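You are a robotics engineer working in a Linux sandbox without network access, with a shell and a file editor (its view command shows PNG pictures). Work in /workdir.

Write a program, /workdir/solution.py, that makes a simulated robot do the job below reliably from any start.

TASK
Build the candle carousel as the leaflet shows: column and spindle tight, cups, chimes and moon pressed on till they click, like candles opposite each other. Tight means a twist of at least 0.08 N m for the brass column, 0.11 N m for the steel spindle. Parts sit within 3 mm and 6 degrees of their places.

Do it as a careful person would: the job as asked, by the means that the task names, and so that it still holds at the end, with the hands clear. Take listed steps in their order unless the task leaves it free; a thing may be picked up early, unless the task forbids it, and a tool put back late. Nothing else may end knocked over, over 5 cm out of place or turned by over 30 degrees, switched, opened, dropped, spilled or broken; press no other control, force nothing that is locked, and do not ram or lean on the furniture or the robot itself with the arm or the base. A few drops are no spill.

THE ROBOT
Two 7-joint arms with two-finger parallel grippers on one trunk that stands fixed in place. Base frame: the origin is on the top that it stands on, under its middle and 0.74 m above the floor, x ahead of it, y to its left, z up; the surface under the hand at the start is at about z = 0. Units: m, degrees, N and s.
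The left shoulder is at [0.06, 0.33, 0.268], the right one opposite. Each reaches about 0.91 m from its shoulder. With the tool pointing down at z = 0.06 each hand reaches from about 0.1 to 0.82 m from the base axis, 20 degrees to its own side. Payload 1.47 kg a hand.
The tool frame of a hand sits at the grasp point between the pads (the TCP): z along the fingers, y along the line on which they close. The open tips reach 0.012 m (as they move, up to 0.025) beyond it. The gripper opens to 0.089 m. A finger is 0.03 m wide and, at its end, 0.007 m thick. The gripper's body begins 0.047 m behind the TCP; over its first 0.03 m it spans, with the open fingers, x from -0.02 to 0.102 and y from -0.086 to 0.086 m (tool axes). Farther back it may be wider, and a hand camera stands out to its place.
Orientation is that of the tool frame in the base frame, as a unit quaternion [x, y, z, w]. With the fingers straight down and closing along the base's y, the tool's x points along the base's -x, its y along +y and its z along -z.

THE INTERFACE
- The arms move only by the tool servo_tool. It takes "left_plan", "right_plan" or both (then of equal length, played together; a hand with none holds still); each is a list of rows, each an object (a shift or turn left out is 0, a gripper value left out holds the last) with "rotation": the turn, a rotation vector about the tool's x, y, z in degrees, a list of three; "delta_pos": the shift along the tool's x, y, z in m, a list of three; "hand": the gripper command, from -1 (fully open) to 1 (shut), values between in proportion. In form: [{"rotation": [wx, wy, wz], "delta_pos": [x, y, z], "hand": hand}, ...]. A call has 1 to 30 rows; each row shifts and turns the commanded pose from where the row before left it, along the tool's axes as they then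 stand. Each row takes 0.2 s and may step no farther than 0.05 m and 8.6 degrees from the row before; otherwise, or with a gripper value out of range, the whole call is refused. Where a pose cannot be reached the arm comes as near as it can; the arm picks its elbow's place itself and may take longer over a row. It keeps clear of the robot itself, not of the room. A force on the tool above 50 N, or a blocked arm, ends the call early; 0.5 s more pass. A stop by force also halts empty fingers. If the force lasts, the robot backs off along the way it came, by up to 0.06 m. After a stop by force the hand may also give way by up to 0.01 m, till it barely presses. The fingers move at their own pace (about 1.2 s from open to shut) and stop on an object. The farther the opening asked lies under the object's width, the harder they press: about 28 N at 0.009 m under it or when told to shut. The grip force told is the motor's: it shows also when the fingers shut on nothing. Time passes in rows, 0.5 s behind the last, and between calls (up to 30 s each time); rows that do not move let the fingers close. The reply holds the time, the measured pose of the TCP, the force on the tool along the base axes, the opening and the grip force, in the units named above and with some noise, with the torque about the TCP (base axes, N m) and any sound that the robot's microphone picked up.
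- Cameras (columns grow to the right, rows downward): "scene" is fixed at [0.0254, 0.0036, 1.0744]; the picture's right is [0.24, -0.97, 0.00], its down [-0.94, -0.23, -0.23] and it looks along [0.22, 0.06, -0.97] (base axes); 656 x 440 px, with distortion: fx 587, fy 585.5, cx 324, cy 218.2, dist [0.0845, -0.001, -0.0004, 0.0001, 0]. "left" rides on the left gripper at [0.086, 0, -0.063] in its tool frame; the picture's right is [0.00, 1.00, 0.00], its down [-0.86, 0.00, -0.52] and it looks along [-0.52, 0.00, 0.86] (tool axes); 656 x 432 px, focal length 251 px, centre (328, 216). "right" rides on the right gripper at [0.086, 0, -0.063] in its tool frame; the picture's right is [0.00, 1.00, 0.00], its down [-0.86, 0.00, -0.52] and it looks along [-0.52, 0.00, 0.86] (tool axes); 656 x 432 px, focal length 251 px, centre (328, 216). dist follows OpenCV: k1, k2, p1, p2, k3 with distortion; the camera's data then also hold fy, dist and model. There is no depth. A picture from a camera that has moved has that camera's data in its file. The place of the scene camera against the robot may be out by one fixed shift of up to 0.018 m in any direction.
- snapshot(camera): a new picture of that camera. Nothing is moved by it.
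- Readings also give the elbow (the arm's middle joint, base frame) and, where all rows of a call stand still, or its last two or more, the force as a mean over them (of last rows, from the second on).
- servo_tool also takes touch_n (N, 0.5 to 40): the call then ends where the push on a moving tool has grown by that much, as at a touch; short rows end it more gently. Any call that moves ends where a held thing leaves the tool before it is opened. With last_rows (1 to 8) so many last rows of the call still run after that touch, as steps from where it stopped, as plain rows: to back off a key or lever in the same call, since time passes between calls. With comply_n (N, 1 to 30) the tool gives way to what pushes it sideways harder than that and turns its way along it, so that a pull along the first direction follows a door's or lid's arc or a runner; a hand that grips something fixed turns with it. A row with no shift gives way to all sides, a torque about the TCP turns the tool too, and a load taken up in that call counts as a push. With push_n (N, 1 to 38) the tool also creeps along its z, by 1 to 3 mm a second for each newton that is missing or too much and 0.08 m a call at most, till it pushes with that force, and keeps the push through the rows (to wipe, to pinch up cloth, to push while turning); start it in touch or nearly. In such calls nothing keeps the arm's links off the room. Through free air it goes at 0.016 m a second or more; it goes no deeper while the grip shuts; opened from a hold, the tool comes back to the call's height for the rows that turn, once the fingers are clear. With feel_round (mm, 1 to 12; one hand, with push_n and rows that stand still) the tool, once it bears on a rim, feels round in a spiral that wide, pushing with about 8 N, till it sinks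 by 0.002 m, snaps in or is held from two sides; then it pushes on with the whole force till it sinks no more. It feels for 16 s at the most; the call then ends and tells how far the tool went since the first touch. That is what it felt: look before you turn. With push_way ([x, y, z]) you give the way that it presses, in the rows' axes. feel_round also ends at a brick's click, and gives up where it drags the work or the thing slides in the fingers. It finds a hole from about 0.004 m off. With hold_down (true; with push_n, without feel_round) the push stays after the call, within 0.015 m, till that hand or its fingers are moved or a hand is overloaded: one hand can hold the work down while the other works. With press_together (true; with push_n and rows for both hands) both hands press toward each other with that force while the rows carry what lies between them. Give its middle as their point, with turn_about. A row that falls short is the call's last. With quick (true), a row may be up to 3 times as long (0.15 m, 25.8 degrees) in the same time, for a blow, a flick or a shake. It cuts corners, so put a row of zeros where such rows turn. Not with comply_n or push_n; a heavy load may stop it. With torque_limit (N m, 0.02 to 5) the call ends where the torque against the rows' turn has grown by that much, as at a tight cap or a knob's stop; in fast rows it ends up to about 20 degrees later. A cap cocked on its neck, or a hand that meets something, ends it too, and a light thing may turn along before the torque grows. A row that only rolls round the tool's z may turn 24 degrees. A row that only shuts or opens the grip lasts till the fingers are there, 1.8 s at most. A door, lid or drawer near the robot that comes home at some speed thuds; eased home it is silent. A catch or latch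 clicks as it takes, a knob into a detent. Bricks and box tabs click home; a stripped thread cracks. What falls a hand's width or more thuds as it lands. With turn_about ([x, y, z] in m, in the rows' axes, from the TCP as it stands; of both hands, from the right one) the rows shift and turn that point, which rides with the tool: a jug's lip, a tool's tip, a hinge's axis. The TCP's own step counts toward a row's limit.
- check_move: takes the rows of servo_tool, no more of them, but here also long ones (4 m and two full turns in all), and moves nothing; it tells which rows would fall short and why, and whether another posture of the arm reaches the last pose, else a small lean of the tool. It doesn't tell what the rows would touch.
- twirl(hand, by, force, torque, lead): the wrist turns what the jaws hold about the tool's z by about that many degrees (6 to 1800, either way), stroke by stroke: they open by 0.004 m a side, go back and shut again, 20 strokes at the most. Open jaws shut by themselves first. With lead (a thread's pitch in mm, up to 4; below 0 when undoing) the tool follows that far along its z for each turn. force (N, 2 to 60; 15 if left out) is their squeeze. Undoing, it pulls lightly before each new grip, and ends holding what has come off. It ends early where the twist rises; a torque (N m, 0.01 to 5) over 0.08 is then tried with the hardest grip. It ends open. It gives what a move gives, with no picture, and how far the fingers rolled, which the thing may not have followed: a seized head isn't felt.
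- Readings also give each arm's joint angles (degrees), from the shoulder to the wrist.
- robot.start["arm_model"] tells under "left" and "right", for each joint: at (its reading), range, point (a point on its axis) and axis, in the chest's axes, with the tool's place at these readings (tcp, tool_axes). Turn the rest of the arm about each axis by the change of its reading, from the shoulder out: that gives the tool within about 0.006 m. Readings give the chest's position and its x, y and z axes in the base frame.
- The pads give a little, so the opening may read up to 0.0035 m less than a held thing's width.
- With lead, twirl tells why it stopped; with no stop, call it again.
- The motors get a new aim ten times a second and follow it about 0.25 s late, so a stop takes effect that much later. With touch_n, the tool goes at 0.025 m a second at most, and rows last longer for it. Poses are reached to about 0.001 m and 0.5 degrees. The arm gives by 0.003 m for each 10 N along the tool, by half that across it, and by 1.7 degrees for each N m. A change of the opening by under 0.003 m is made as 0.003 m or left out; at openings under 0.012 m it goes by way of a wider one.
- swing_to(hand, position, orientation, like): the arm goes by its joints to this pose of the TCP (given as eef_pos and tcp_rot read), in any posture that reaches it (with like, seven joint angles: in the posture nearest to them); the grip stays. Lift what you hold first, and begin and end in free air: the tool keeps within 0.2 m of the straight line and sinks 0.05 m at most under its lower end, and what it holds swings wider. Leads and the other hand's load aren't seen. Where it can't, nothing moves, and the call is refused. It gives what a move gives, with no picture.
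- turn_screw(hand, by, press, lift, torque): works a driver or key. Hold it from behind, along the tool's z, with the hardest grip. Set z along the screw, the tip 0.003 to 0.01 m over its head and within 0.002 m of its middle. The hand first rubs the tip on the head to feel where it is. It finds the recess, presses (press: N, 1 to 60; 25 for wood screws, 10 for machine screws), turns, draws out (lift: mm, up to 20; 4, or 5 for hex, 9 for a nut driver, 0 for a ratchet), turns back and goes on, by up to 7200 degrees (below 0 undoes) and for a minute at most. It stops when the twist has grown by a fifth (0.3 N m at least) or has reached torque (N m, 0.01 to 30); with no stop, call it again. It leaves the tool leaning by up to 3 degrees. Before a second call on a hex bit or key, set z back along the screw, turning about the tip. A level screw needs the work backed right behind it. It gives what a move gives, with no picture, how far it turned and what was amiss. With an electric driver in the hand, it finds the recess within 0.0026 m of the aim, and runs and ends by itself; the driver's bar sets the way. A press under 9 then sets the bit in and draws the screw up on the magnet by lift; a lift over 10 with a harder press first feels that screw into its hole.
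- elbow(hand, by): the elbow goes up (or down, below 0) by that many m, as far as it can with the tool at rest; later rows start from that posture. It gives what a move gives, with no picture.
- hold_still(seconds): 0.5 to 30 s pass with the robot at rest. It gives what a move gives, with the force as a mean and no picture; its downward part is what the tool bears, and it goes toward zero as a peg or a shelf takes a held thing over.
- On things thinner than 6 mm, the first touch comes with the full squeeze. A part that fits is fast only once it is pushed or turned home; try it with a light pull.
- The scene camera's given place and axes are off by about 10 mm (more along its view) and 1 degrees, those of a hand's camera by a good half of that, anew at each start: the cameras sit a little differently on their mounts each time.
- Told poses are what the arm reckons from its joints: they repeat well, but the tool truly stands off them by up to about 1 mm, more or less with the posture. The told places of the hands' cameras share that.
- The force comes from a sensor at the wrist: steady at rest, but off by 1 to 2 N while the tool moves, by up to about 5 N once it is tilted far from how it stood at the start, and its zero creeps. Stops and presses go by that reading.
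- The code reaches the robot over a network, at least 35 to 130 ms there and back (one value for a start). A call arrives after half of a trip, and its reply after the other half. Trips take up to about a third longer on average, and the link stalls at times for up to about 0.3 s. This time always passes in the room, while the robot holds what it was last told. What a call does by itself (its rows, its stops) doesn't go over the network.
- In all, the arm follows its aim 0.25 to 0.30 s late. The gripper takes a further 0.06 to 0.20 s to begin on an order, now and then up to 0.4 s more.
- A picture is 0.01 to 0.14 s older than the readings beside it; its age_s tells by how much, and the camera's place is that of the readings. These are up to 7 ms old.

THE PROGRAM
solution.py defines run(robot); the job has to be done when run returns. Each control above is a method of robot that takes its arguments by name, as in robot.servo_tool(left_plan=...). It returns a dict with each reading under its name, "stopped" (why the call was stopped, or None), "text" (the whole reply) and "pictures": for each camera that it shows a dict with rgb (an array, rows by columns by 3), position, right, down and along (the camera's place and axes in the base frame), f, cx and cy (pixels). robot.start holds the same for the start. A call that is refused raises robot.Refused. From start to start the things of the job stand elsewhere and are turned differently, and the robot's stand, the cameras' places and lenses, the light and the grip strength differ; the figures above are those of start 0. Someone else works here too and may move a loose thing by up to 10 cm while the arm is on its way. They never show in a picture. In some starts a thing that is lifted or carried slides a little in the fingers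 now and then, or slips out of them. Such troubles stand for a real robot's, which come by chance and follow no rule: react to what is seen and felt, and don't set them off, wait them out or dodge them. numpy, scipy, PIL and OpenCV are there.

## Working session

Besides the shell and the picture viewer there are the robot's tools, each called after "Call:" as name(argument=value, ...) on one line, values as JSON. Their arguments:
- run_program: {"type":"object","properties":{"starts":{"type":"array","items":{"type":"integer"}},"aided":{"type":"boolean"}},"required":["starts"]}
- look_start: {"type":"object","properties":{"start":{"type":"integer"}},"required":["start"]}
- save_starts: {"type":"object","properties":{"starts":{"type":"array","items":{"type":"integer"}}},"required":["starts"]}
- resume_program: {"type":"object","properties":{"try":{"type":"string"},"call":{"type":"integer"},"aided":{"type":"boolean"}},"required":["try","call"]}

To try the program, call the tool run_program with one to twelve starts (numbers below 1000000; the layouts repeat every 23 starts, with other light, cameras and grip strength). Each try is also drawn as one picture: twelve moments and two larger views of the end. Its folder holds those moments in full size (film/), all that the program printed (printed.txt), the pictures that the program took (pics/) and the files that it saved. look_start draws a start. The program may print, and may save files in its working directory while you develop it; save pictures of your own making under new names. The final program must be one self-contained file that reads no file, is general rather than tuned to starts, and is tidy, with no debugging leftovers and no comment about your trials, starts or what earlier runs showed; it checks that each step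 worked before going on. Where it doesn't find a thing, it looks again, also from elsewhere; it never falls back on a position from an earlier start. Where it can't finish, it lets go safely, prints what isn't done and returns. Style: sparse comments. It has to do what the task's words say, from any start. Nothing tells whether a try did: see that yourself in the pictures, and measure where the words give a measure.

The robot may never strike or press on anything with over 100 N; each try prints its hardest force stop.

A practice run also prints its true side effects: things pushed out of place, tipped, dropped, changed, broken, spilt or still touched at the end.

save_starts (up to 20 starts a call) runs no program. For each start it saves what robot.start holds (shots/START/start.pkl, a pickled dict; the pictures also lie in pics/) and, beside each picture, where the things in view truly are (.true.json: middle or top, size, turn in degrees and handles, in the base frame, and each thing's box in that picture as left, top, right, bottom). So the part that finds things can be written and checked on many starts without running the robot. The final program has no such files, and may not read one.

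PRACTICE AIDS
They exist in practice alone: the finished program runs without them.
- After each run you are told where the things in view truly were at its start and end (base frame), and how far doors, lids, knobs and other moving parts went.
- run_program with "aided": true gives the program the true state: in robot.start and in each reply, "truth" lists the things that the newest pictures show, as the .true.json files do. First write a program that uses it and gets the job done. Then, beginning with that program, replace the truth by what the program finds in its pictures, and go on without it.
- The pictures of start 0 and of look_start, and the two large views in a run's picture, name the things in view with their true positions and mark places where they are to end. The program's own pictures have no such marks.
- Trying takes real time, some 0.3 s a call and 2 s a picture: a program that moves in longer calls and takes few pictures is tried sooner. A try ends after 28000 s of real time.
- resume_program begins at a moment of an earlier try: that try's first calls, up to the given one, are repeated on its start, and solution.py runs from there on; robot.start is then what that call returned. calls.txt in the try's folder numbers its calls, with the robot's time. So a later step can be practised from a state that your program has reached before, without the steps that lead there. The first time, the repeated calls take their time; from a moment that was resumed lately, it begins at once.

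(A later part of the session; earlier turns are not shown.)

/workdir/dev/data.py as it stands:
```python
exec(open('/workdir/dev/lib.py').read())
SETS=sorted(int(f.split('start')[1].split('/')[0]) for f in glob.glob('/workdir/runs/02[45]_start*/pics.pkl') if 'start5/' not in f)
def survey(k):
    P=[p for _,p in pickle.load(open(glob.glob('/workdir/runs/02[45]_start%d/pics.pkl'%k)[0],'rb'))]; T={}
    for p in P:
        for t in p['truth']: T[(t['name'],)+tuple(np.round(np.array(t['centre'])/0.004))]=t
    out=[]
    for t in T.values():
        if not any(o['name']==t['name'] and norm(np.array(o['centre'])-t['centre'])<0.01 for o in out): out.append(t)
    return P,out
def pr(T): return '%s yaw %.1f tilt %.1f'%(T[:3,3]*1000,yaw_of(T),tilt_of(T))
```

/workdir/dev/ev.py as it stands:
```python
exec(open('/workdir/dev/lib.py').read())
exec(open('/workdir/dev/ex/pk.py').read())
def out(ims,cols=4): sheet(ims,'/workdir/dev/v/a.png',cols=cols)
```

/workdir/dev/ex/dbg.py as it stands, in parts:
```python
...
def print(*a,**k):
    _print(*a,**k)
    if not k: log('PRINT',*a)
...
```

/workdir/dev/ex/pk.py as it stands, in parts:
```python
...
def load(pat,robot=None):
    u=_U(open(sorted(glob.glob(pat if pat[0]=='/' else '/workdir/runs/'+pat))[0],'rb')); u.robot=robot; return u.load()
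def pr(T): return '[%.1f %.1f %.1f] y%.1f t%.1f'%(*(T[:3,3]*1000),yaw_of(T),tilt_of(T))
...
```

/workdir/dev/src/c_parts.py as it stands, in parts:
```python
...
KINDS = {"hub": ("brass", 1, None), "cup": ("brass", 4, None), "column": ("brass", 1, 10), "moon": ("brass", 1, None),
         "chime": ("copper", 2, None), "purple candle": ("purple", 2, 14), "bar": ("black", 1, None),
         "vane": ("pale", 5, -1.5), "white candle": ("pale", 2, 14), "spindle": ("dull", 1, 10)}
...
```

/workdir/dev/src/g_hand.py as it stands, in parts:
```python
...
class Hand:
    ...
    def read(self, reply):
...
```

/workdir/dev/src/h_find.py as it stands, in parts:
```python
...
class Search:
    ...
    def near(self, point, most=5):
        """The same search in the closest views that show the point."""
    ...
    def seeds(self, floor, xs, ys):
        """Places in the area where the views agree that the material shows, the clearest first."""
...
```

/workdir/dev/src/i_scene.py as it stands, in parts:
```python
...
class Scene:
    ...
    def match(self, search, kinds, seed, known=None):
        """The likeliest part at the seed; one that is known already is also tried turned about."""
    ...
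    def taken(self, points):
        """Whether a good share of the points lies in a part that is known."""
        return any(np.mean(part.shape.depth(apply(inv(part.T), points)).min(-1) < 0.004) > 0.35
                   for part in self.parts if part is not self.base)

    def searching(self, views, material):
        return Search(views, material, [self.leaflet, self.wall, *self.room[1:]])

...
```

View /workdir/dev/v/a.png

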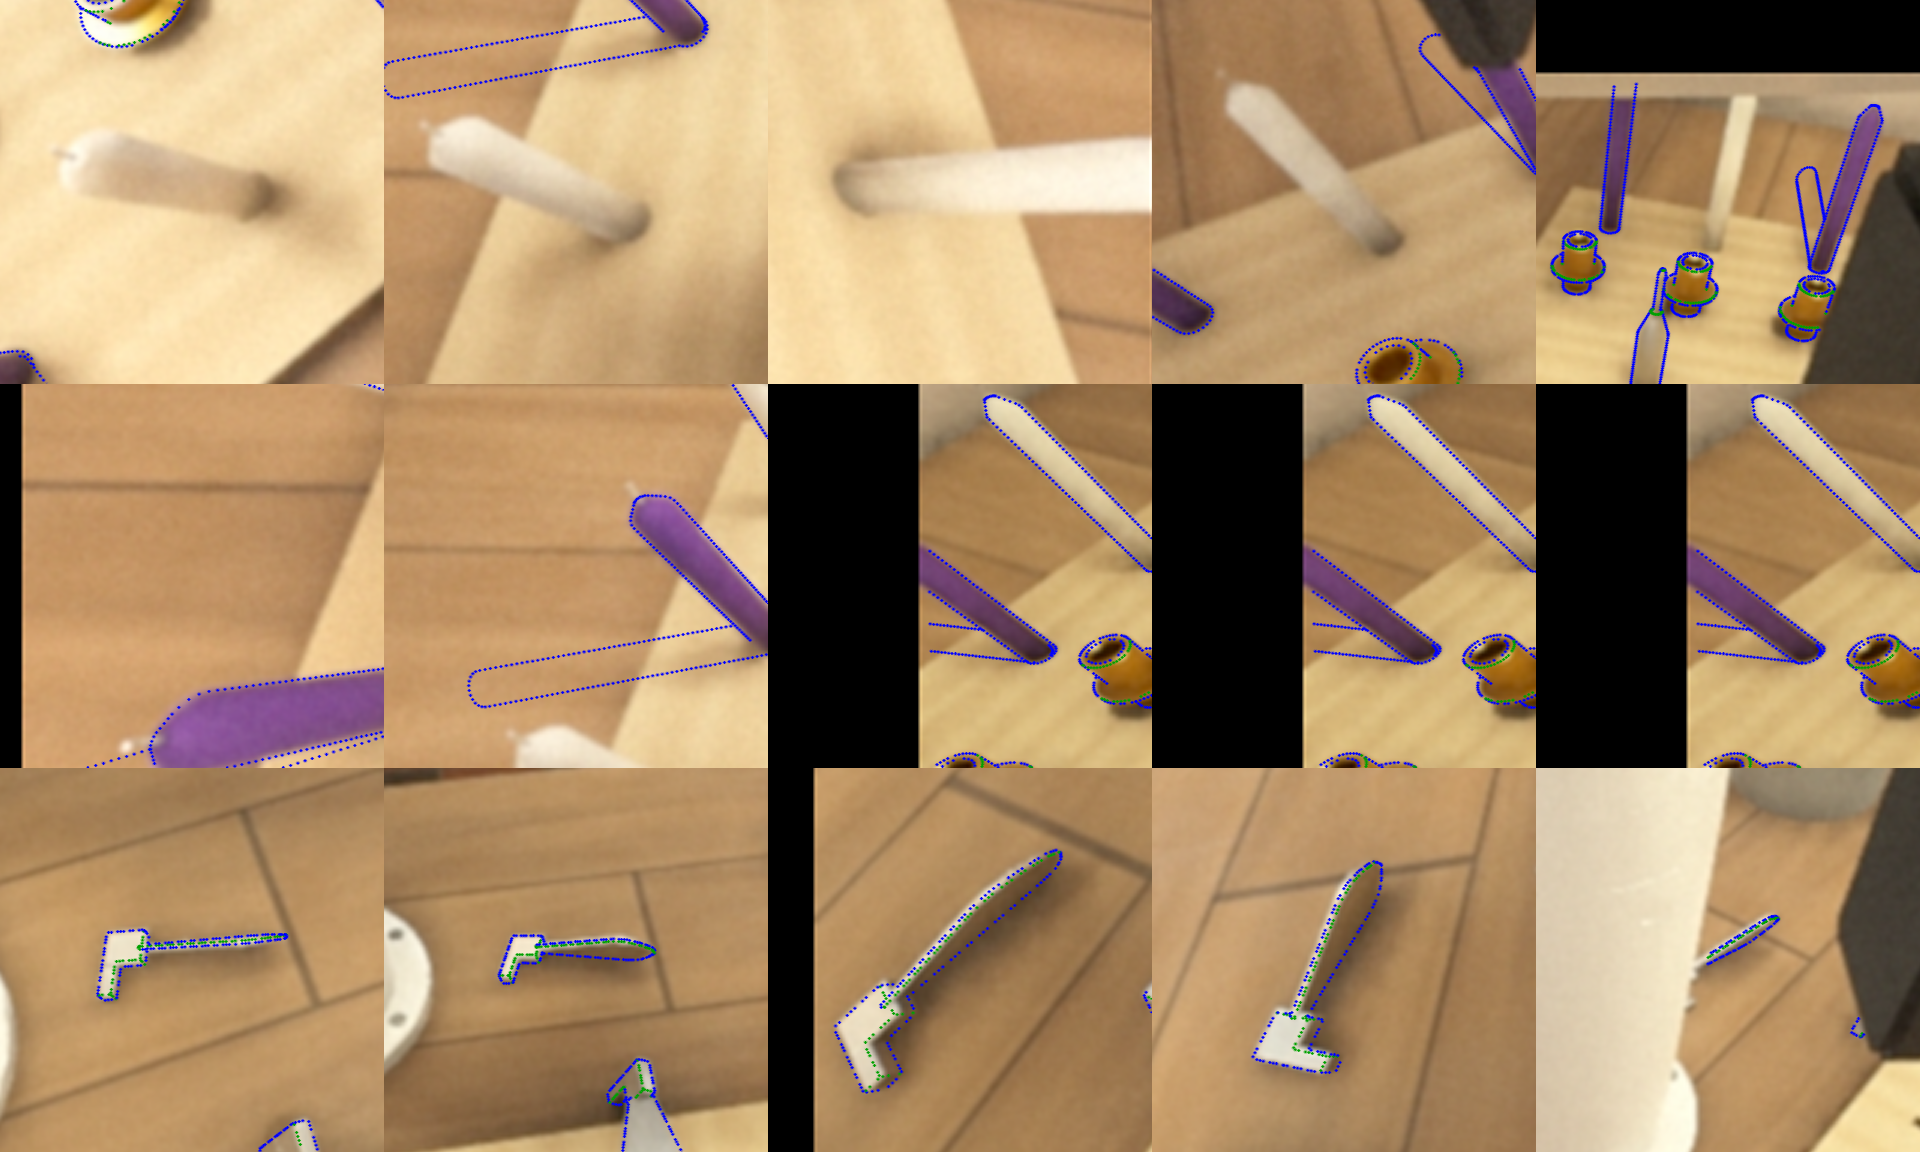

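```bash
cd /workdir; python3 - <<'E'
exec(open('/workdir/dev/ev.py').read())
c,a,k=load('026_start7/ev/*_identify.pkl'); V=a[0]
c2,_,_=load('026_start7/ev/0201_fetch.pkl')
c.parts+= [p for p in c2.parts[1:] if KINDS[p.kind][0] not in('pale','dull')]
s=c.searching(V,'pale'); S=s.seeds(c.floor,(-0.03,0.66),(-0.6,0.658))
print(len(S))
for sd in S[:40]:
    if c.taken(sd): print((sd*1000).round(),'taken'); continue
    n=s.near(sd); t=time.process_time(); p=c.match(n,['vane','white candle'],sd)
    print((sd*1000).round(),len(n.views),p and (p.kind,pr(p.T),round(p.merit,2)),'%.1f'%(time.process_time()-t))
E
```

```text
123
[ 195. -180.   23.] 5 ('vane', '[141.9 -182.7 12.3] y-1.9 t30.1', np.float64(0.74)) 0.7
[175. -70.  14.] taken
[ 310. -290.   23.] 5 ('vane', '[310.2 -238.4 20.1] y-90.2 t2.2', np.float64(0.77)) 0.3
[ 370. -290.   23.] 5 ('vane', '[368.4 -238.4 19.8] y-90.3 t1.7', np.float64(0.79)) 0.4
[ 425. -290.   23.] 5 ('vane', '[425.5 -238.4 19.8] y-89.6 t3.3', np.float64(0.77)) 0.4
[ 150. -180.    5.] 5 ('vane', '[141.9 -182.4 12.8] y-1.7 t26.8', np.float64(0.68)) 0.4
[  50. -215.    5.] 5 ('vane', '[68.3 -169.3 17.6] y-144.6 t154.5', np.float64(0.29)) 0.4
[345.  60.  19.] 5 ('white candle', '[328.0 18.1 30.4] y-41.9 t102.4', np.float64(0.13)) 0.3
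[ 190. -455.    5.] 5 ('vane', '[145.8 -439.1 36.6] y-55.1 t110.3', np.float64(0.34)) 0.3
[205. 415.  73.] taken
[ 110. -445.   30.] 5 ('vane', '[90.9 -442.4 14.6] y-3.0 t32.1', np.float64(0.35)) 0.4
[ 135. -445.   30.] 5 ('white candle', '[182.5 -451.2 9.5] y80.1 t92.3', np.float64(0.32)) 0.4
[ 635. -170.   55.] 5 ('vane', '[684.8 -166.0 12.7] y159.0 t50.4', np.float64(0.22)) 0.2
[230.  60.  19.] 5 ('vane', '[223.1 115.3 21.4] y-55.5 t162.7', np.float64(0.22)) 0.3
[345. 415.  32.] taken
[ 210. -515.    5.] 5 ('vane', '[193.3 -475.7 5.7] y-73.4 t114.7', np.float64(0.26)) 0.4
[ 110. -470.    5.] 5 ('white candle', '[168.3 -453.2 5.6] y53.8 t90.2', np.float64(0.32)) 0.3
[120. 320.   5.] 3 ('vane', '[116.0 295.1 12.7] y95.6 t38.3', np.float64(0.19)) 0.2
[  95. -280.    5.] 4 ('vane', '[80.9 -270.4 7.9] y-61.2 t50.5', np.float64(0.26)) 0.3
[100. 280.   5.] 3 ('vane', '[130.0 320.7 12.0] y-165.4 t156.6', np.float64(0.21)) 0.3
[115. 300.   5.] 5 ('white candle', '[116.2 319.2 1.5] y-98.1 t0.5', np.float64(0.23)) 0.5
[415. 415.  48.] 4 ('white candle', '[413.7 415.6 2.9] y129.3 t0.5', np.float64(0.75)) 0.3
[ 115. -305.    5.] 5 ('vane', '[90.1 -266.0 8.0] y-75.1 t78.0', np.float64(0.29)) 0.4
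[ 110. -525.   30.] 4 ('vane', '[115.5 -516.0 14.7] y-111.8 t3.8', np.float64(0.12)) 0.2
[ 175. -525.   14.] 5 ('white candle', '[247.1 -529.3 6.0] y-9.1 t88.4', np.float64(0.2)) 0.2
[ 250. -530.    5.] 5 ('white candle', '[203.0 -479.9 6.5] y129.3 t88.1', np.float64(0.25)) 0.4
[255.  35.  19.] 5 ('white candle', '[218.5 38.0 17.6] y-175.3 t88.9', np.float64(0.21)) 0.4
[275. 410.  73.] 5 ('white candle', '[274.1 415.5 3.2] y-143.2 t0.3', np.float64(0.66)) 0.4
[ 70. 270.   5.] 3 ('vane', '[47.4 270.2 14.1] y15.3 t3.9', np.float64(0.24)) 0.3
[265. 135.  19.] 5 ('vane', '[223.0 126.0 13.8] y20.6 t0.4', np.float64(0.15)) 0.4
[295.   5.   5.] 5 ('vane', '[284.9 4.1 12.4] y29.0 t40.5', np.float64(0.22)) 0.2
[170. 470.  30.] 4 ('white candle', '[154.1 497.2 26.3] y39.8 t88.4', np.float64(0.38)) 0.3
[ 110. -365.    5.] 2 ('white candle', '[97.8 -411.6 55.0] y40.5 t125.7', np.float64(0.25)) 0.2
[320. 130.  19.] 5 ('vane', '[344.8 121.9 21.8] y142.2 t149.7', np.float64(0.22)) 0.3
[ 115. -410.   55.] 4 ('vane', '[130.2 -442.9 12.9] y-161.4 t9.3', np.float64(0.28)) 0.2
[ -30. -310.   30.] 4 ('vane', '[8.0 -368.3 18.0] y-127.0 t162.5', np.float64(0.44)) 0.3
[-30. 310.  30.] 4 ('vane', '[16.3 285.9 14.0] y140.1 t2.4', np.float64(0.33)) 0.3
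[325. -95.  23.] 5 ('vane', '[340.9 -94.4 24.2] y-172.2 t157.7', np.float64(0.03)) 0.2
[635. 380.  55.] 2 ('vane', '[639.7 403.3 42.7] y-4.6 t68.1', np.float64(0.24)) 0.2
[ 420. -115.   23.] 5 None 0.2
```

```bash
cd /workdir; cat dev/off.py dev/t_det.py dev/det.sh
```

```text
exec(open('/workdir/dev/data.py').read())
class Fake:
    def __init__(s,k):
        s.start=pickle.load(open('/workdir/shots/%d/start.pkl'%k,'rb')); s.pic=None
    def snapshot(s,camera): return {'pictures':{camera:s.pic}}
class Mini:
    def __init__(s,k):
        s.robot=Fake(k); s.hands={h:Hand(s,h,s.robot.start['arm_model'][h]) for h in HANDS}
    def call(s,name,**k): return s.robot.snapshot(**k)
def replay(cell,P):
    V=[]
    for p in P:
        for h in cell.hands.values(): h.read(p['reply'])
        cell.robot.pic=p; V.append(cell.hands[p['cam']].snap()); V[-1].name=p['cam']
    return V
exec(open('/workdir/dev/off.py').read())
NAME={'bell bar':'bar','rotor hub':'hub','rotor vane':'vane','candle cup':'cup','brass column':'column','steel spindle':'spindle','copper chime':'chime','purple spell candle':'purple candle','white spell candle':'white candle','carousel base':'base'}
def compare(parts,T):
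    out=[]; used=set()
    for t in T:
        kind=NAME.get(t['name'],'moon'); c=[p for p in parts if p.kind==kind]
        p=min(c,key=lambda p:norm(p.middle()-t['centre']),default=None)
        if p is None or norm(p.middle()-t['centre'])>0.02: out.append('MISS %s %s'%(kind,np.array(t['centre'])*1000)); continue
        used.add(p); d=(apply(p.T,shape_of(kind).middle)-t['centre'])*1000
        if norm(d)>(3 if kind!='vane' else 5) or abs(tilt_of(p.T)-t['tilt'])>6: out.append('%s d%s tilt %.0f/%d m%.2f'%(kind,d.round(1),tilt_of(p.T),t['tilt'],getattr(p,'merit',0)))
    out+=['extra %s %s tilt %.0f m%.2f'%(p.kind,(p.middle()*1000).round(),tilt_of(p.T),p.merit) for p in parts if p not in used and not (p.kind in('moon','chime','column','spindle') and p.merit>0.6)]
    return out
if __name__=='__main__':
  for k in eval(sys.argv[1]):
    c=Mini(k); P,T=survey(k); V=replay(c,P); t=time.process_time(); s=Scene()
    for h in HANDS: c.hands[h].calibrate([v for v in V if v.name==h][0])
    ok=s.locate_fixtures(V); s.locate_wall(V); t1=time.process_time()
    s.identify(V); print(k,ok,'base',(s.base.T[:2,3]-T[0]['centre'][:2])*1000,'t %.1f'%(time.process_time()-t1),'missing',s.missing(),'|'.join(compare(s.parts,T)),'minmerit',sorted((round(float(p.merit),2),p.kind) for p in s.parts[1:])[:2])
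    pickle.dump(([(p.kind,p.T) for p in s.parts],[b.T for b in s.boards],s.leaflet.T,s.wall.shape.corners[:,1].min()),open('/workdir/dev/v/det%d.pkl'%k,'wb'))
export OMP_NUM_THREADS=1 OPENBLAS_NUM_THREADS=1; cd /workdir
(python3 dev/t_det.py "SETS[:8]" > /tmp/a.txt 2>&1 & python3 dev/t_det.py "SETS[8:]" > /tmp/b.txt 2>&1; wait); cat /tmp/a.txt /tmp/b.txt | grep -v ratings | cut -c1-420
```

```bash
cd /workdir && ls && wc -l dev/src/*.py
```

```text
dev
pics
runs
shots
solution.py
start0
   120 dev/src/a_geo.py
   158 dev/src/b_shape.py
   104 dev/src/c_parts.py
   110 dev/src/d_kin.py
   188 dev/src/e_fit.py
   150 dev/src/f_space.py
   220 dev/src/g_hand.py
   158 dev/src/h_find.py
   199 dev/src/i_scene.py
   114 dev/src/j_grasp.py
   134 dev/src/k_plan.py
   489 dev/src/l_cell.py
  2144 total
```

```bash
cd /workdir && cat dev/src/a_geo.py dev/src/b_shape.py dev/src/c_parts.py
```

```text
"""Builds the candle carousel with two arms, guided by the hand cameras."""
import collections
import copy
import functools
import itertools

import cv2
import numpy as np
from scipy.linalg import block_diag
from scipy.spatial import ConvexHull, cKDTree
from scipy.spatial.transform import Rotation

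MM = 0.001
HANDS = ("left", "right")
OTHER = {"left": "right", "right": "left"}
EX, EY, EZ = np.eye(3)


# ---------------------------------------------------------------- geometry

def unit(v):
    v = np.asarray(v, float)
    return v / np.maximum(np.linalg.norm(v, axis=-1, keepdims=True), 1e-12)


def norm(v):
    return np.linalg.norm(v, axis=-1)


def frame(rot=None, pos=(0, 0, 0)):
    T = np.eye(4)
    if rot is not None:
        T[:3, :3] = rot
    T[:3, 3] = pos
    return T


def shift(x=0.0, y=0.0, z=0.0):
    return frame(None, (x, y, z))


def turn(axis, degrees):
    return frame(Rotation.from_rotvec(unit(axis) * np.radians(degrees)).as_matrix())


def twist(v):
    return frame(Rotation.from_rotvec(v[3:6]).as_matrix(), v[:3])


def untwist(T):
    return np.r_[T[:3, 3], Rotation.from_matrix(T[:3, :3]).as_rotvec()]


def inv(T):
    return frame(T[:3, :3].T, -T[:3, :3].T @ T[:3, 3])


def apply(T, points):
    return np.asarray(points, float) @ T[:3, :3].T + T[:3, 3]


def moved(T, by):
    return shift(*by) @ T


def angle(a, b):
    return np.degrees(np.arccos(np.clip(np.sum(unit(a) * unit(b), -1), -1, 1)))


def apart(A, B):
    """Distance and angle between two poses."""
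    v = untwist(inv(A) @ B)
    return norm(v[:3]), np.degrees(norm(v[3:]))


def yaw_of(T):
    return np.degrees(np.arctan2(T[1, 0] - T[0, 1], T[0, 0] + T[1, 1]))


def tilt_of(T):
    return angle(T[:3, 2], EZ)


def upright(pos, yaw=0.0):
    return moved(turn(EZ, yaw), pos)


def aligning(a, b):
    """The smallest rotation that takes direction a to b."""
    axis = np.cross(a, b)
    if norm(axis) < 1e-9:
        axis = np.cross(a, [0.6, 0.48, 0.64])
    return turn(axis, angle(a, b))


def between(A, B, s):
    rot = Rotation.from_matrix(A[:3, :3].T @ B[:3, :3]).as_rotvec()
    return frame(A[:3, :3] @ Rotation.from_rotvec(rot * s).as_matrix(), A[:3, 3] + s * (B[:3, 3] - A[:3, 3]))


def steps(A, B, length, degrees):
    distance, turned = apart(A, B)
    n = int(max(1, np.ceil(distance / length - 1e-6), np.ceil(turned / degrees - 1e-6)))
    return [between(A, B, (i + 1) / n) for i in range(n)]


def wrapped(degrees):
    return (degrees + 180) % 360 - 180


def cross_matrix(w):
    return np.array([[0, -w[2], w[1]], [w[2], 0, -w[0]], [-w[1], w[0], 0]])


DOWN = frame(np.diag([-1.0, 1.0, -1.0]))


def pointing(yaw, lean=0.0, roll=0.0):
    """Tool pointing down with its camera behind it as seen along yaw, leaning forward and sideways."""
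    return turn(EZ, yaw) @ turn(EY, -lean) @ turn(EX, roll) @ DOWN


# ---------------------------------------------------------------- shapes (sizes in mm)

def circle(r, z, x=0.0, y=0.0, n=32):
    a = np.arange(n) * 2 * np.pi / n
    return np.c_[x + r * np.cos(a), y + r * np.sin(a), np.full(n, z)]


def lathe(*profile, x=0.0, y=0.0, n=24):
    return np.vstack([circle(r, z, x, y, n) for r, z in profile])


def rod(r, z0, z1, **where):
    return lathe((r, z0), (r, z1), **where)


def block(xs, ys, zs):
    return np.array(list(itertools.product(xs, ys, zs)), float)


def square(half, z, x=0.0):
    return np.array([(x + half, half, z), (x - half, half, z), (x - half, -half, z), (x + half, -half, z)])


def along(a, b, spacing):
    n = max(1, round(norm(b - a) / spacing))
    return a + (np.arange(n)[:, None] + 0.5) / n * (b - a)


def sphere(n):
    z, a = 1 - (2 * np.arange(n) + 1) / n, 2.39996 * np.arange(n)
    return np.c_[np.sqrt(1 - z * z) * np.cos(a), np.sqrt(1 - z * z) * np.sin(a), z]


SIGHTS = sphere(160)


class Solid:
    """A union of convex pieces, each given by its corners."""

    def __init__(self, pieces, spacing=5.0):
        self.pieces = [np.asarray(p) * MM for p in pieces]
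        self.hulls = [ConvexHull(p) for p in self.pieces]
        planes = [h.equations[np.unique(h.equations.round(5), axis=0, return_index=True)[1]] for h in self.hulls]
        self.planes, self.first = np.vstack(planes), np.cumsum([0] + [len(p) for p in planes[:-1]])
        self.corners = np.vstack(self.pieces)
        self.middle = (self.corners.min(0) + self.corners.max(0)) / 2
        self.radius = norm(self.corners - self.middle).max()
        skin = np.vstack([self.corners] + [along(a, b, spacing * MM) for a, b, *_ in self.ridges()])
        self.skin = skin[np.unique(np.floor(skin / (spacing * MM)), axis=0, return_index=True)[1]]

    def ridges(self):
        """Ends of each edge, the normals of its two faces, and its piece."""
        for number, (points, hull) in enumerate(zip(self.pieces, self.hulls)):
            for i, (corners, beside) in enumerate(zip(hull.simplices, hull.neighbors)):
                for k, j in enumerate(beside):
                    n1, n2 = hull.equations[i, :3], hull.equations[j, :3]
                    if j > i and n1 @ n2 < 0.9998:
                        yield points[corners[k - 1]], points[corners[k - 2]], n1, n2, number

    def depth(self, points):
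        """How far each point is outside of each piece."""
        return np.maximum.reduceat(points @ self.planes[:, :3].T + self.planes[:, 3], self.first, -1)

    def crossing(self, eye, points):
        """Where the lines from the eye (0) through the points (1) enter the solid; inf where they miss."""
        slope = ((points - eye) @ self.planes[:, :3].T).astype(np.float32)
        room = -(self.planes[:, :3] @ eye + self.planes[:, 3] + 0.1 * MM).astype(np.float32)
        t = room / np.where(np.abs(slope) < 1e-9, np.float32(1e-9), slope)
        enter = np.maximum.reduceat(np.where(slope < 0, t, 0), self.first, 1)
        leave = np.minimum.reduceat(np.where(slope < 0, np.inf, t), self.first, 1)
        return np.where(enter < leave, enter, np.inf).min(1)


class Balls:
    def __init__(self, centres, radii):
        self.centres, self.radii, self.middle = centres, radii, centres.mean(0)
        self.radius = (norm(centres - self.middle) + radii).max()

    def crossing(self, eye, points):
        ahead = unit(points - eye) @ (self.centres - eye).T
        inside = self.radii ** 2 - norm(self.centres - eye) ** 2 + ahead ** 2
        enter = ahead - np.sqrt(np.maximum(inside, 0))
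        return np.where((inside > 0) & (enter > 0), enter, np.inf).min(1) / norm(points - eye)


class Shape(Solid):
    """A solid with samples along every edge that can show in a picture.

    marks are (outline, face normal, tone): holes and painted lines, darker (-1) or brighter (+1) inside.
    """

    def __init__(self, pieces, marks=(), tone=0, spacing=1.3):
        super().__init__(pieces, 2.5 * spacing)
        rows = []
        for a, b, n1, n2, number in self.ridges():
            rest = unit(b - a), n1, n2, unit(n1 + n2), (n1 @ n2 < 0.5, tone, number)
            rows += [(p, *rest) for p in along(a, b, spacing * MM)]
        for outline, normal, mark_tone in marks:
            outline, normal = np.asarray(outline) * MM, np.asarray(normal, float)
            for a, b in zip(outline, np.roll(outline, -1, 0)):
                out = unit(np.cross(b - a, normal))
                out *= np.sign(out @ (a - outline.mean(0)))
                rows += [(p, unit(b - a), normal, normal, out, (2, mark_tone, -1)) for p in along(a, b, spacing * MM)]
        rows = np.array(rows)
        mine = np.arange(len(pieces)) == rows[:, 5, 2:3]
        ways = rows[:, 4], rows[:, 2] - 0.9 * rows[:, 3], rows[:, 3] - 0.9 * rows[:, 2]
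        buried = np.any([np.where(mine, 1, self.depth(rows[:, 0] + 0.15 * MM * w)).min(1) < 0 for w in ways], 0)
        rows = rows[np.where(rows[:, 5, 0] == 2, self.depth(rows[:, 0]).min(1) > -0.2 * MM, ~buried)]
        self.at, self.tangent, self.n1, self.n2, self.out = rows[:, :5].transpose(1, 0, 2).copy()
        self.crease, self.tone = rows[:, 5, 0], rows[:, 5, 1]
        self.turned = self.depth(apply(turn(EZ, 33), self.corners)).min(1).max() > MM

    def contour(self, eye, most=260):
        """The edge samples seen from the eye, and how surely each shows: 1 on the outer outline."""
        sight = eye - self.at
        f1, f2 = (sight * self.n1).sum(1) > 0, (sight * self.n2).sum(1) > 0
        index = np.flatnonzero((f1 != f2) | (f1 & (self.crease > 0)))
        index = index[np.linspace(0, len(index) - 1, min(len(index), most)).astype(int)]
        hit = self.crossing(eye, self.at[index] + 0.25 * MM * self.out[index] * (self.crease[index, None] < 2))
        index, hit = index[hit > 1], hit[hit > 1]
        rim = (f1 != f2)[index]
        clear = (rim & ((hit - 1) * norm(sight[index]) > 3 * MM)) | (self.crease[index] == 2)
        return index, np.where(rim & np.isinf(hit), 1, np.where(clear, 0.6, 0.2))

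    def tones(self, index, trust):
        return self.tone[index] * ((trust == 1) | (self.crease[index] == 2))

    def silhouettes(self):
        """For each of SIGHTS: points on the outer outline, their outward normals and the outline's length."""
        points, normals, lengths = [], [], []
        for sight in SIGHTS:
            index, trust = self.contour(self.middle + sight * max(0.25, 2 * self.radius), 160)
            index = index[trust == 1] if (trust == 1).any() else index
            across = np.cross(self.tangent[index], sight)
            run = np.cumsum(norm(across))
            picks = np.searchsorted(run, (np.arange(28) + 0.5) / 28 * run[-1])
            index, across = index[picks], unit(across[picks])
            points.append(self.at[index])
            normals.append(across * np.sign((across * self.out[index]).sum(1, keepdims=True)))
            flat = self.corners @ aligning(EZ, sight)[:3, :2]
            lengths.append(ConvexHull(flat).area)
        return np.float32(points), np.float32(normals), np.array(lengths) / np.max(lengths)

    def rests(self):
        """The shape's own directions that can point down when it lies still, and a share for each."""
        centre = np.average([p.mean(0) for p in self.pieces], 0, [h.volume for h in self.hulls])
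        faces = ConvexHull(self.corners - centre).equations
        faces = faces[np.unique(faces.round(3), axis=0, return_index=True)[1]]
        feet = -faces[:, 3:] * faces[:, :3]
        steady = ((feet @ faces[:, :3].T + faces[:, 3]).max(1) < 0.7 * MM) & (faces[:, 3] > -0.02)
        downs = np.vstack([-EZ, faces[steady, :3]])
        alike = downs @ downs.T > 0.85 if self.turned else np.abs(downs[:, 2] - downs[:, 2:]) < 0.2
        share = 1 / alike.sum(1) + (np.arange(len(downs)) == 0)
        return downs, share / share.sum()


# ---------------------------------------------------------------- the parts and the gripper (sizes in mm)

def base_plan():
    pins = [rod(2.6, 13, 22.6, x=58 * np.cos(a), y=58 * np.sin(a), n=12) for a in np.radians([45, 135, 225, 315])]
    rings = [(circle(r, 14, n=64), EZ, tone) for r, tone in ((72.3, 1), (70, -1), (19.8, 1), (17.5, -1))]
    return [lathe((77.8, 2.5), (77.8, 9.6), (72.5, 14), n=96), rod(2.9, 13, 24.6, n=12), *pins], rings, 0, 2


def bar_plan():
    pins = [rod(2.4, 6, 17.7, x=x, n=10) for x in (-41, 41)]
    holes = [(circle(4, 13.5, n=16), EZ, 0), (circle(4, 0, n=16), -EZ, 0)]
    return [block((-48.3, 48.3), (-5.6, 5.6), (0, 6.7)), rod(8.8, 0, 13.5), *pins], holes


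def hub_plan():
    turns = [turn(EZ, 72 * k) for k in range(5)]
    sockets = [apply(T, block((12.9, 24.7), (-5.9, 5.9), (5, 19.2))) for T in turns]
    mouths = [(apply(T, square(3.15, 19.2, 18.8)), EZ, -1) for T in turns]
    return [rod(25.9, 3.6, 6.6, n=48), rod(9.1, 0, 21.7), rod(2.5, 20, 33.3, n=12), *sockets], mouths


def vane_plan():
    outline = ((12.5, 5.2), (54.3, 15.5), (60.6, 14.8), (65.9, 10.3), (71, 3.2))
    blade = [(x, side * half, z) for x, half in outline for side in (-1, 1) for z in (-0.6, 0.6)]
    return [block((-2.7, 2.7), (-2.9, 2.9), (-13.8, 1)), block((-2.7, 13.1), (-2.9, 2.9), (0, 13)),
            apply(shift(0, 0, 6.75) @ turn(EX, 28), blade)], ()


def moon_plan():
    outer, inner = np.radians(np.linspace(52, 310, 13)), np.radians(np.linspace(76.5, 285.5, 13))
    outer = np.c_[2.2 + 13.8 * np.cos(outer), 30.9 + 13.8 * np.sin(outer)]
    inner = np.c_[8.1 + 11.1 * np.cos(inner), 31 + 11.1 * np.sin(inner)]
    crescent = [[(x, y, z) for x, z in (*outer[k:k + 2], *inner[k:k + 2]) for y in (-1.73, 1.73)] for k in range(12)]
    return [rod(6.83, 0, 15.6), *crescent], [bore()]


def bore(r=3.0):
    return circle(r, 0, n=12), -EZ, -1


def plan_of(name):
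    """The convex pieces, the marks, the tone and the sample spacing."""
    return {
        "base": base_plan, "bar": bar_plan, "hub": hub_plan, "vane": vane_plan, "moon": moon_plan,
        "column": lambda: ([rod(8.85, 0, 74.5), rod(3.85, 74, 87.5, n=16), lathe((2.7, 86), (2.7, 97.5), (1.7, 98.5), n=16)],
                           [bore()]),
        "spindle": lambda: ([lathe((8.05, 0), (8.05, 39), (2.9, 51)), lathe((1.9, 50), (1.9, 69.8), (0.9, 71.7), n=12)],
                            [bore()]),
        "chime": lambda: ([lathe((16.75, 0), (16.75, 1), (15.85, 5), (12.8, 10.5), (6.8, 15.4), n=32), rod(5.9, 14, 27.7)],
                          [bore(), (circle(6, 0), -EZ, 1)]),
        "cup": lambda: ([rod(8.45, 0, 12), rod(16, 11.4, 13, n=32), rod(9.8, 12, 27.5)],
                        [bore(), (circle(7.2, 27.5, n=24), EZ, 0)]),
        "candle": lambda: ([lathe((6.4, 0), (6.4, 93.7), (2.3, 99.3))], (), 0, 1.6),
        "board": lambda: ([block((-145, 145), (-120, 120), (17.5, 18))], (), 1, 5),
        "leaflet": lambda: ([np.vstack([block((x, x + 1), (-210.5, 210.5), (z,)) for x, z in ((0, 0.5), (146, 258))])],
                            (), 1, 7),
        "finger": lambda: ([np.vstack([block((-15.1, 15.1), (0.15, 7), (-37, -1.3)), block((-13.9, 13.9), (0.15, 7), (-0.1,))]),
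                            block((-7.4, 7.4), (6, 13.7), (-37, -10.5))], (), -1),
    }[name]()


@functools.cache
def shape_of(kind, above=-99):
    """The shape of a thing, or what shows of it above a level when it stands in a hole."""
    pieces, *rest = plan_of(kind.split()[-1])
    return Shape([np.maximum(piece, (-999, -999, above)) for piece in pieces], *rest)


# Each kind of part: its material, how many there are, and its level at the top of a board's hole.
KINDS = {"hub": ("brass", 1, None), "cup": ("brass", 4, None), "column": ("brass", 1, 10), "moon": ("brass", 1, None),
         "chime": ("copper", 2, None), "purple candle": ("purple", 2, 14), "bar": ("black", 1, None),
         "vane": ("pale", 5, -1.5), "white candle": ("pale", 2, 14), "spindle": ("dull", 1, 10)}


def knuckle_angle(opening):
    return np.arccos((opening / 2 - 0.009) / 0.055) - np.arctan2(42.04, 35.46)


def tip_of(opening):
    """How far the finger tips reach beyond the TCP."""
    a = knuckle_angle(opening)
    return 0.012 + 0.03546 * np.sin(a) + 0.04204 * (np.cos(a) - 1)


@functools.cache
def gripper_shape(millimetres, camera=True):
    """Two pads, two backings, then the links, the body, the camera and the wrist."""
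    h, tip = millimetres / 2, tip_of(millimetres * MM) / MM
    knee = apply(turn(EX, np.degrees(knuckle_angle(millimetres * MM))), (0, 45, 18))[1:] + (35, -91)

    def link(half, r, *joints):
        return np.vstack([circle(r, x, y, z, n=8)[:, [2, 0, 1]] for y, z in joints for x in (-half, half)])

    finger = [block((-15.2, 15.2), (h, h + 7), (tip - 40, tip)), block((-7.5, 7.5), (h + 6, h + 14), (tip - 42, tip - 10)),
              link(15, 8, (20, -76), (h + 11, tip - 46)), link(9, 9, (h + 11, tip - 46), (h + 26, tip - 61)),
              link(9, 9, (35, -91), knee, (h + 26, tip - 61))]
    body = [np.vstack([block((-22, 28), (-44, 44), (-47,)), block((-24, 30), (-53, 53), (-70,)),
                       lathe((38, -100), (38, -150), n=12), block((-24, 24), (-53, 53), (-120,))]),
            block((-58, -30), (-18, 18), (-128, -83)), block((76, 108), (-16, 16), (-104, -68)),
            np.vstack([block((30,), (-14, 14), (-132, -112)), block((95,), (-14, 14), (-108, -88))]),
            rod(40, -280, -150, n=8)]
    return Solid([p * (1, side, 1) for p in finger for side in (1, -1)] + body[:5 if camera else 2])
```

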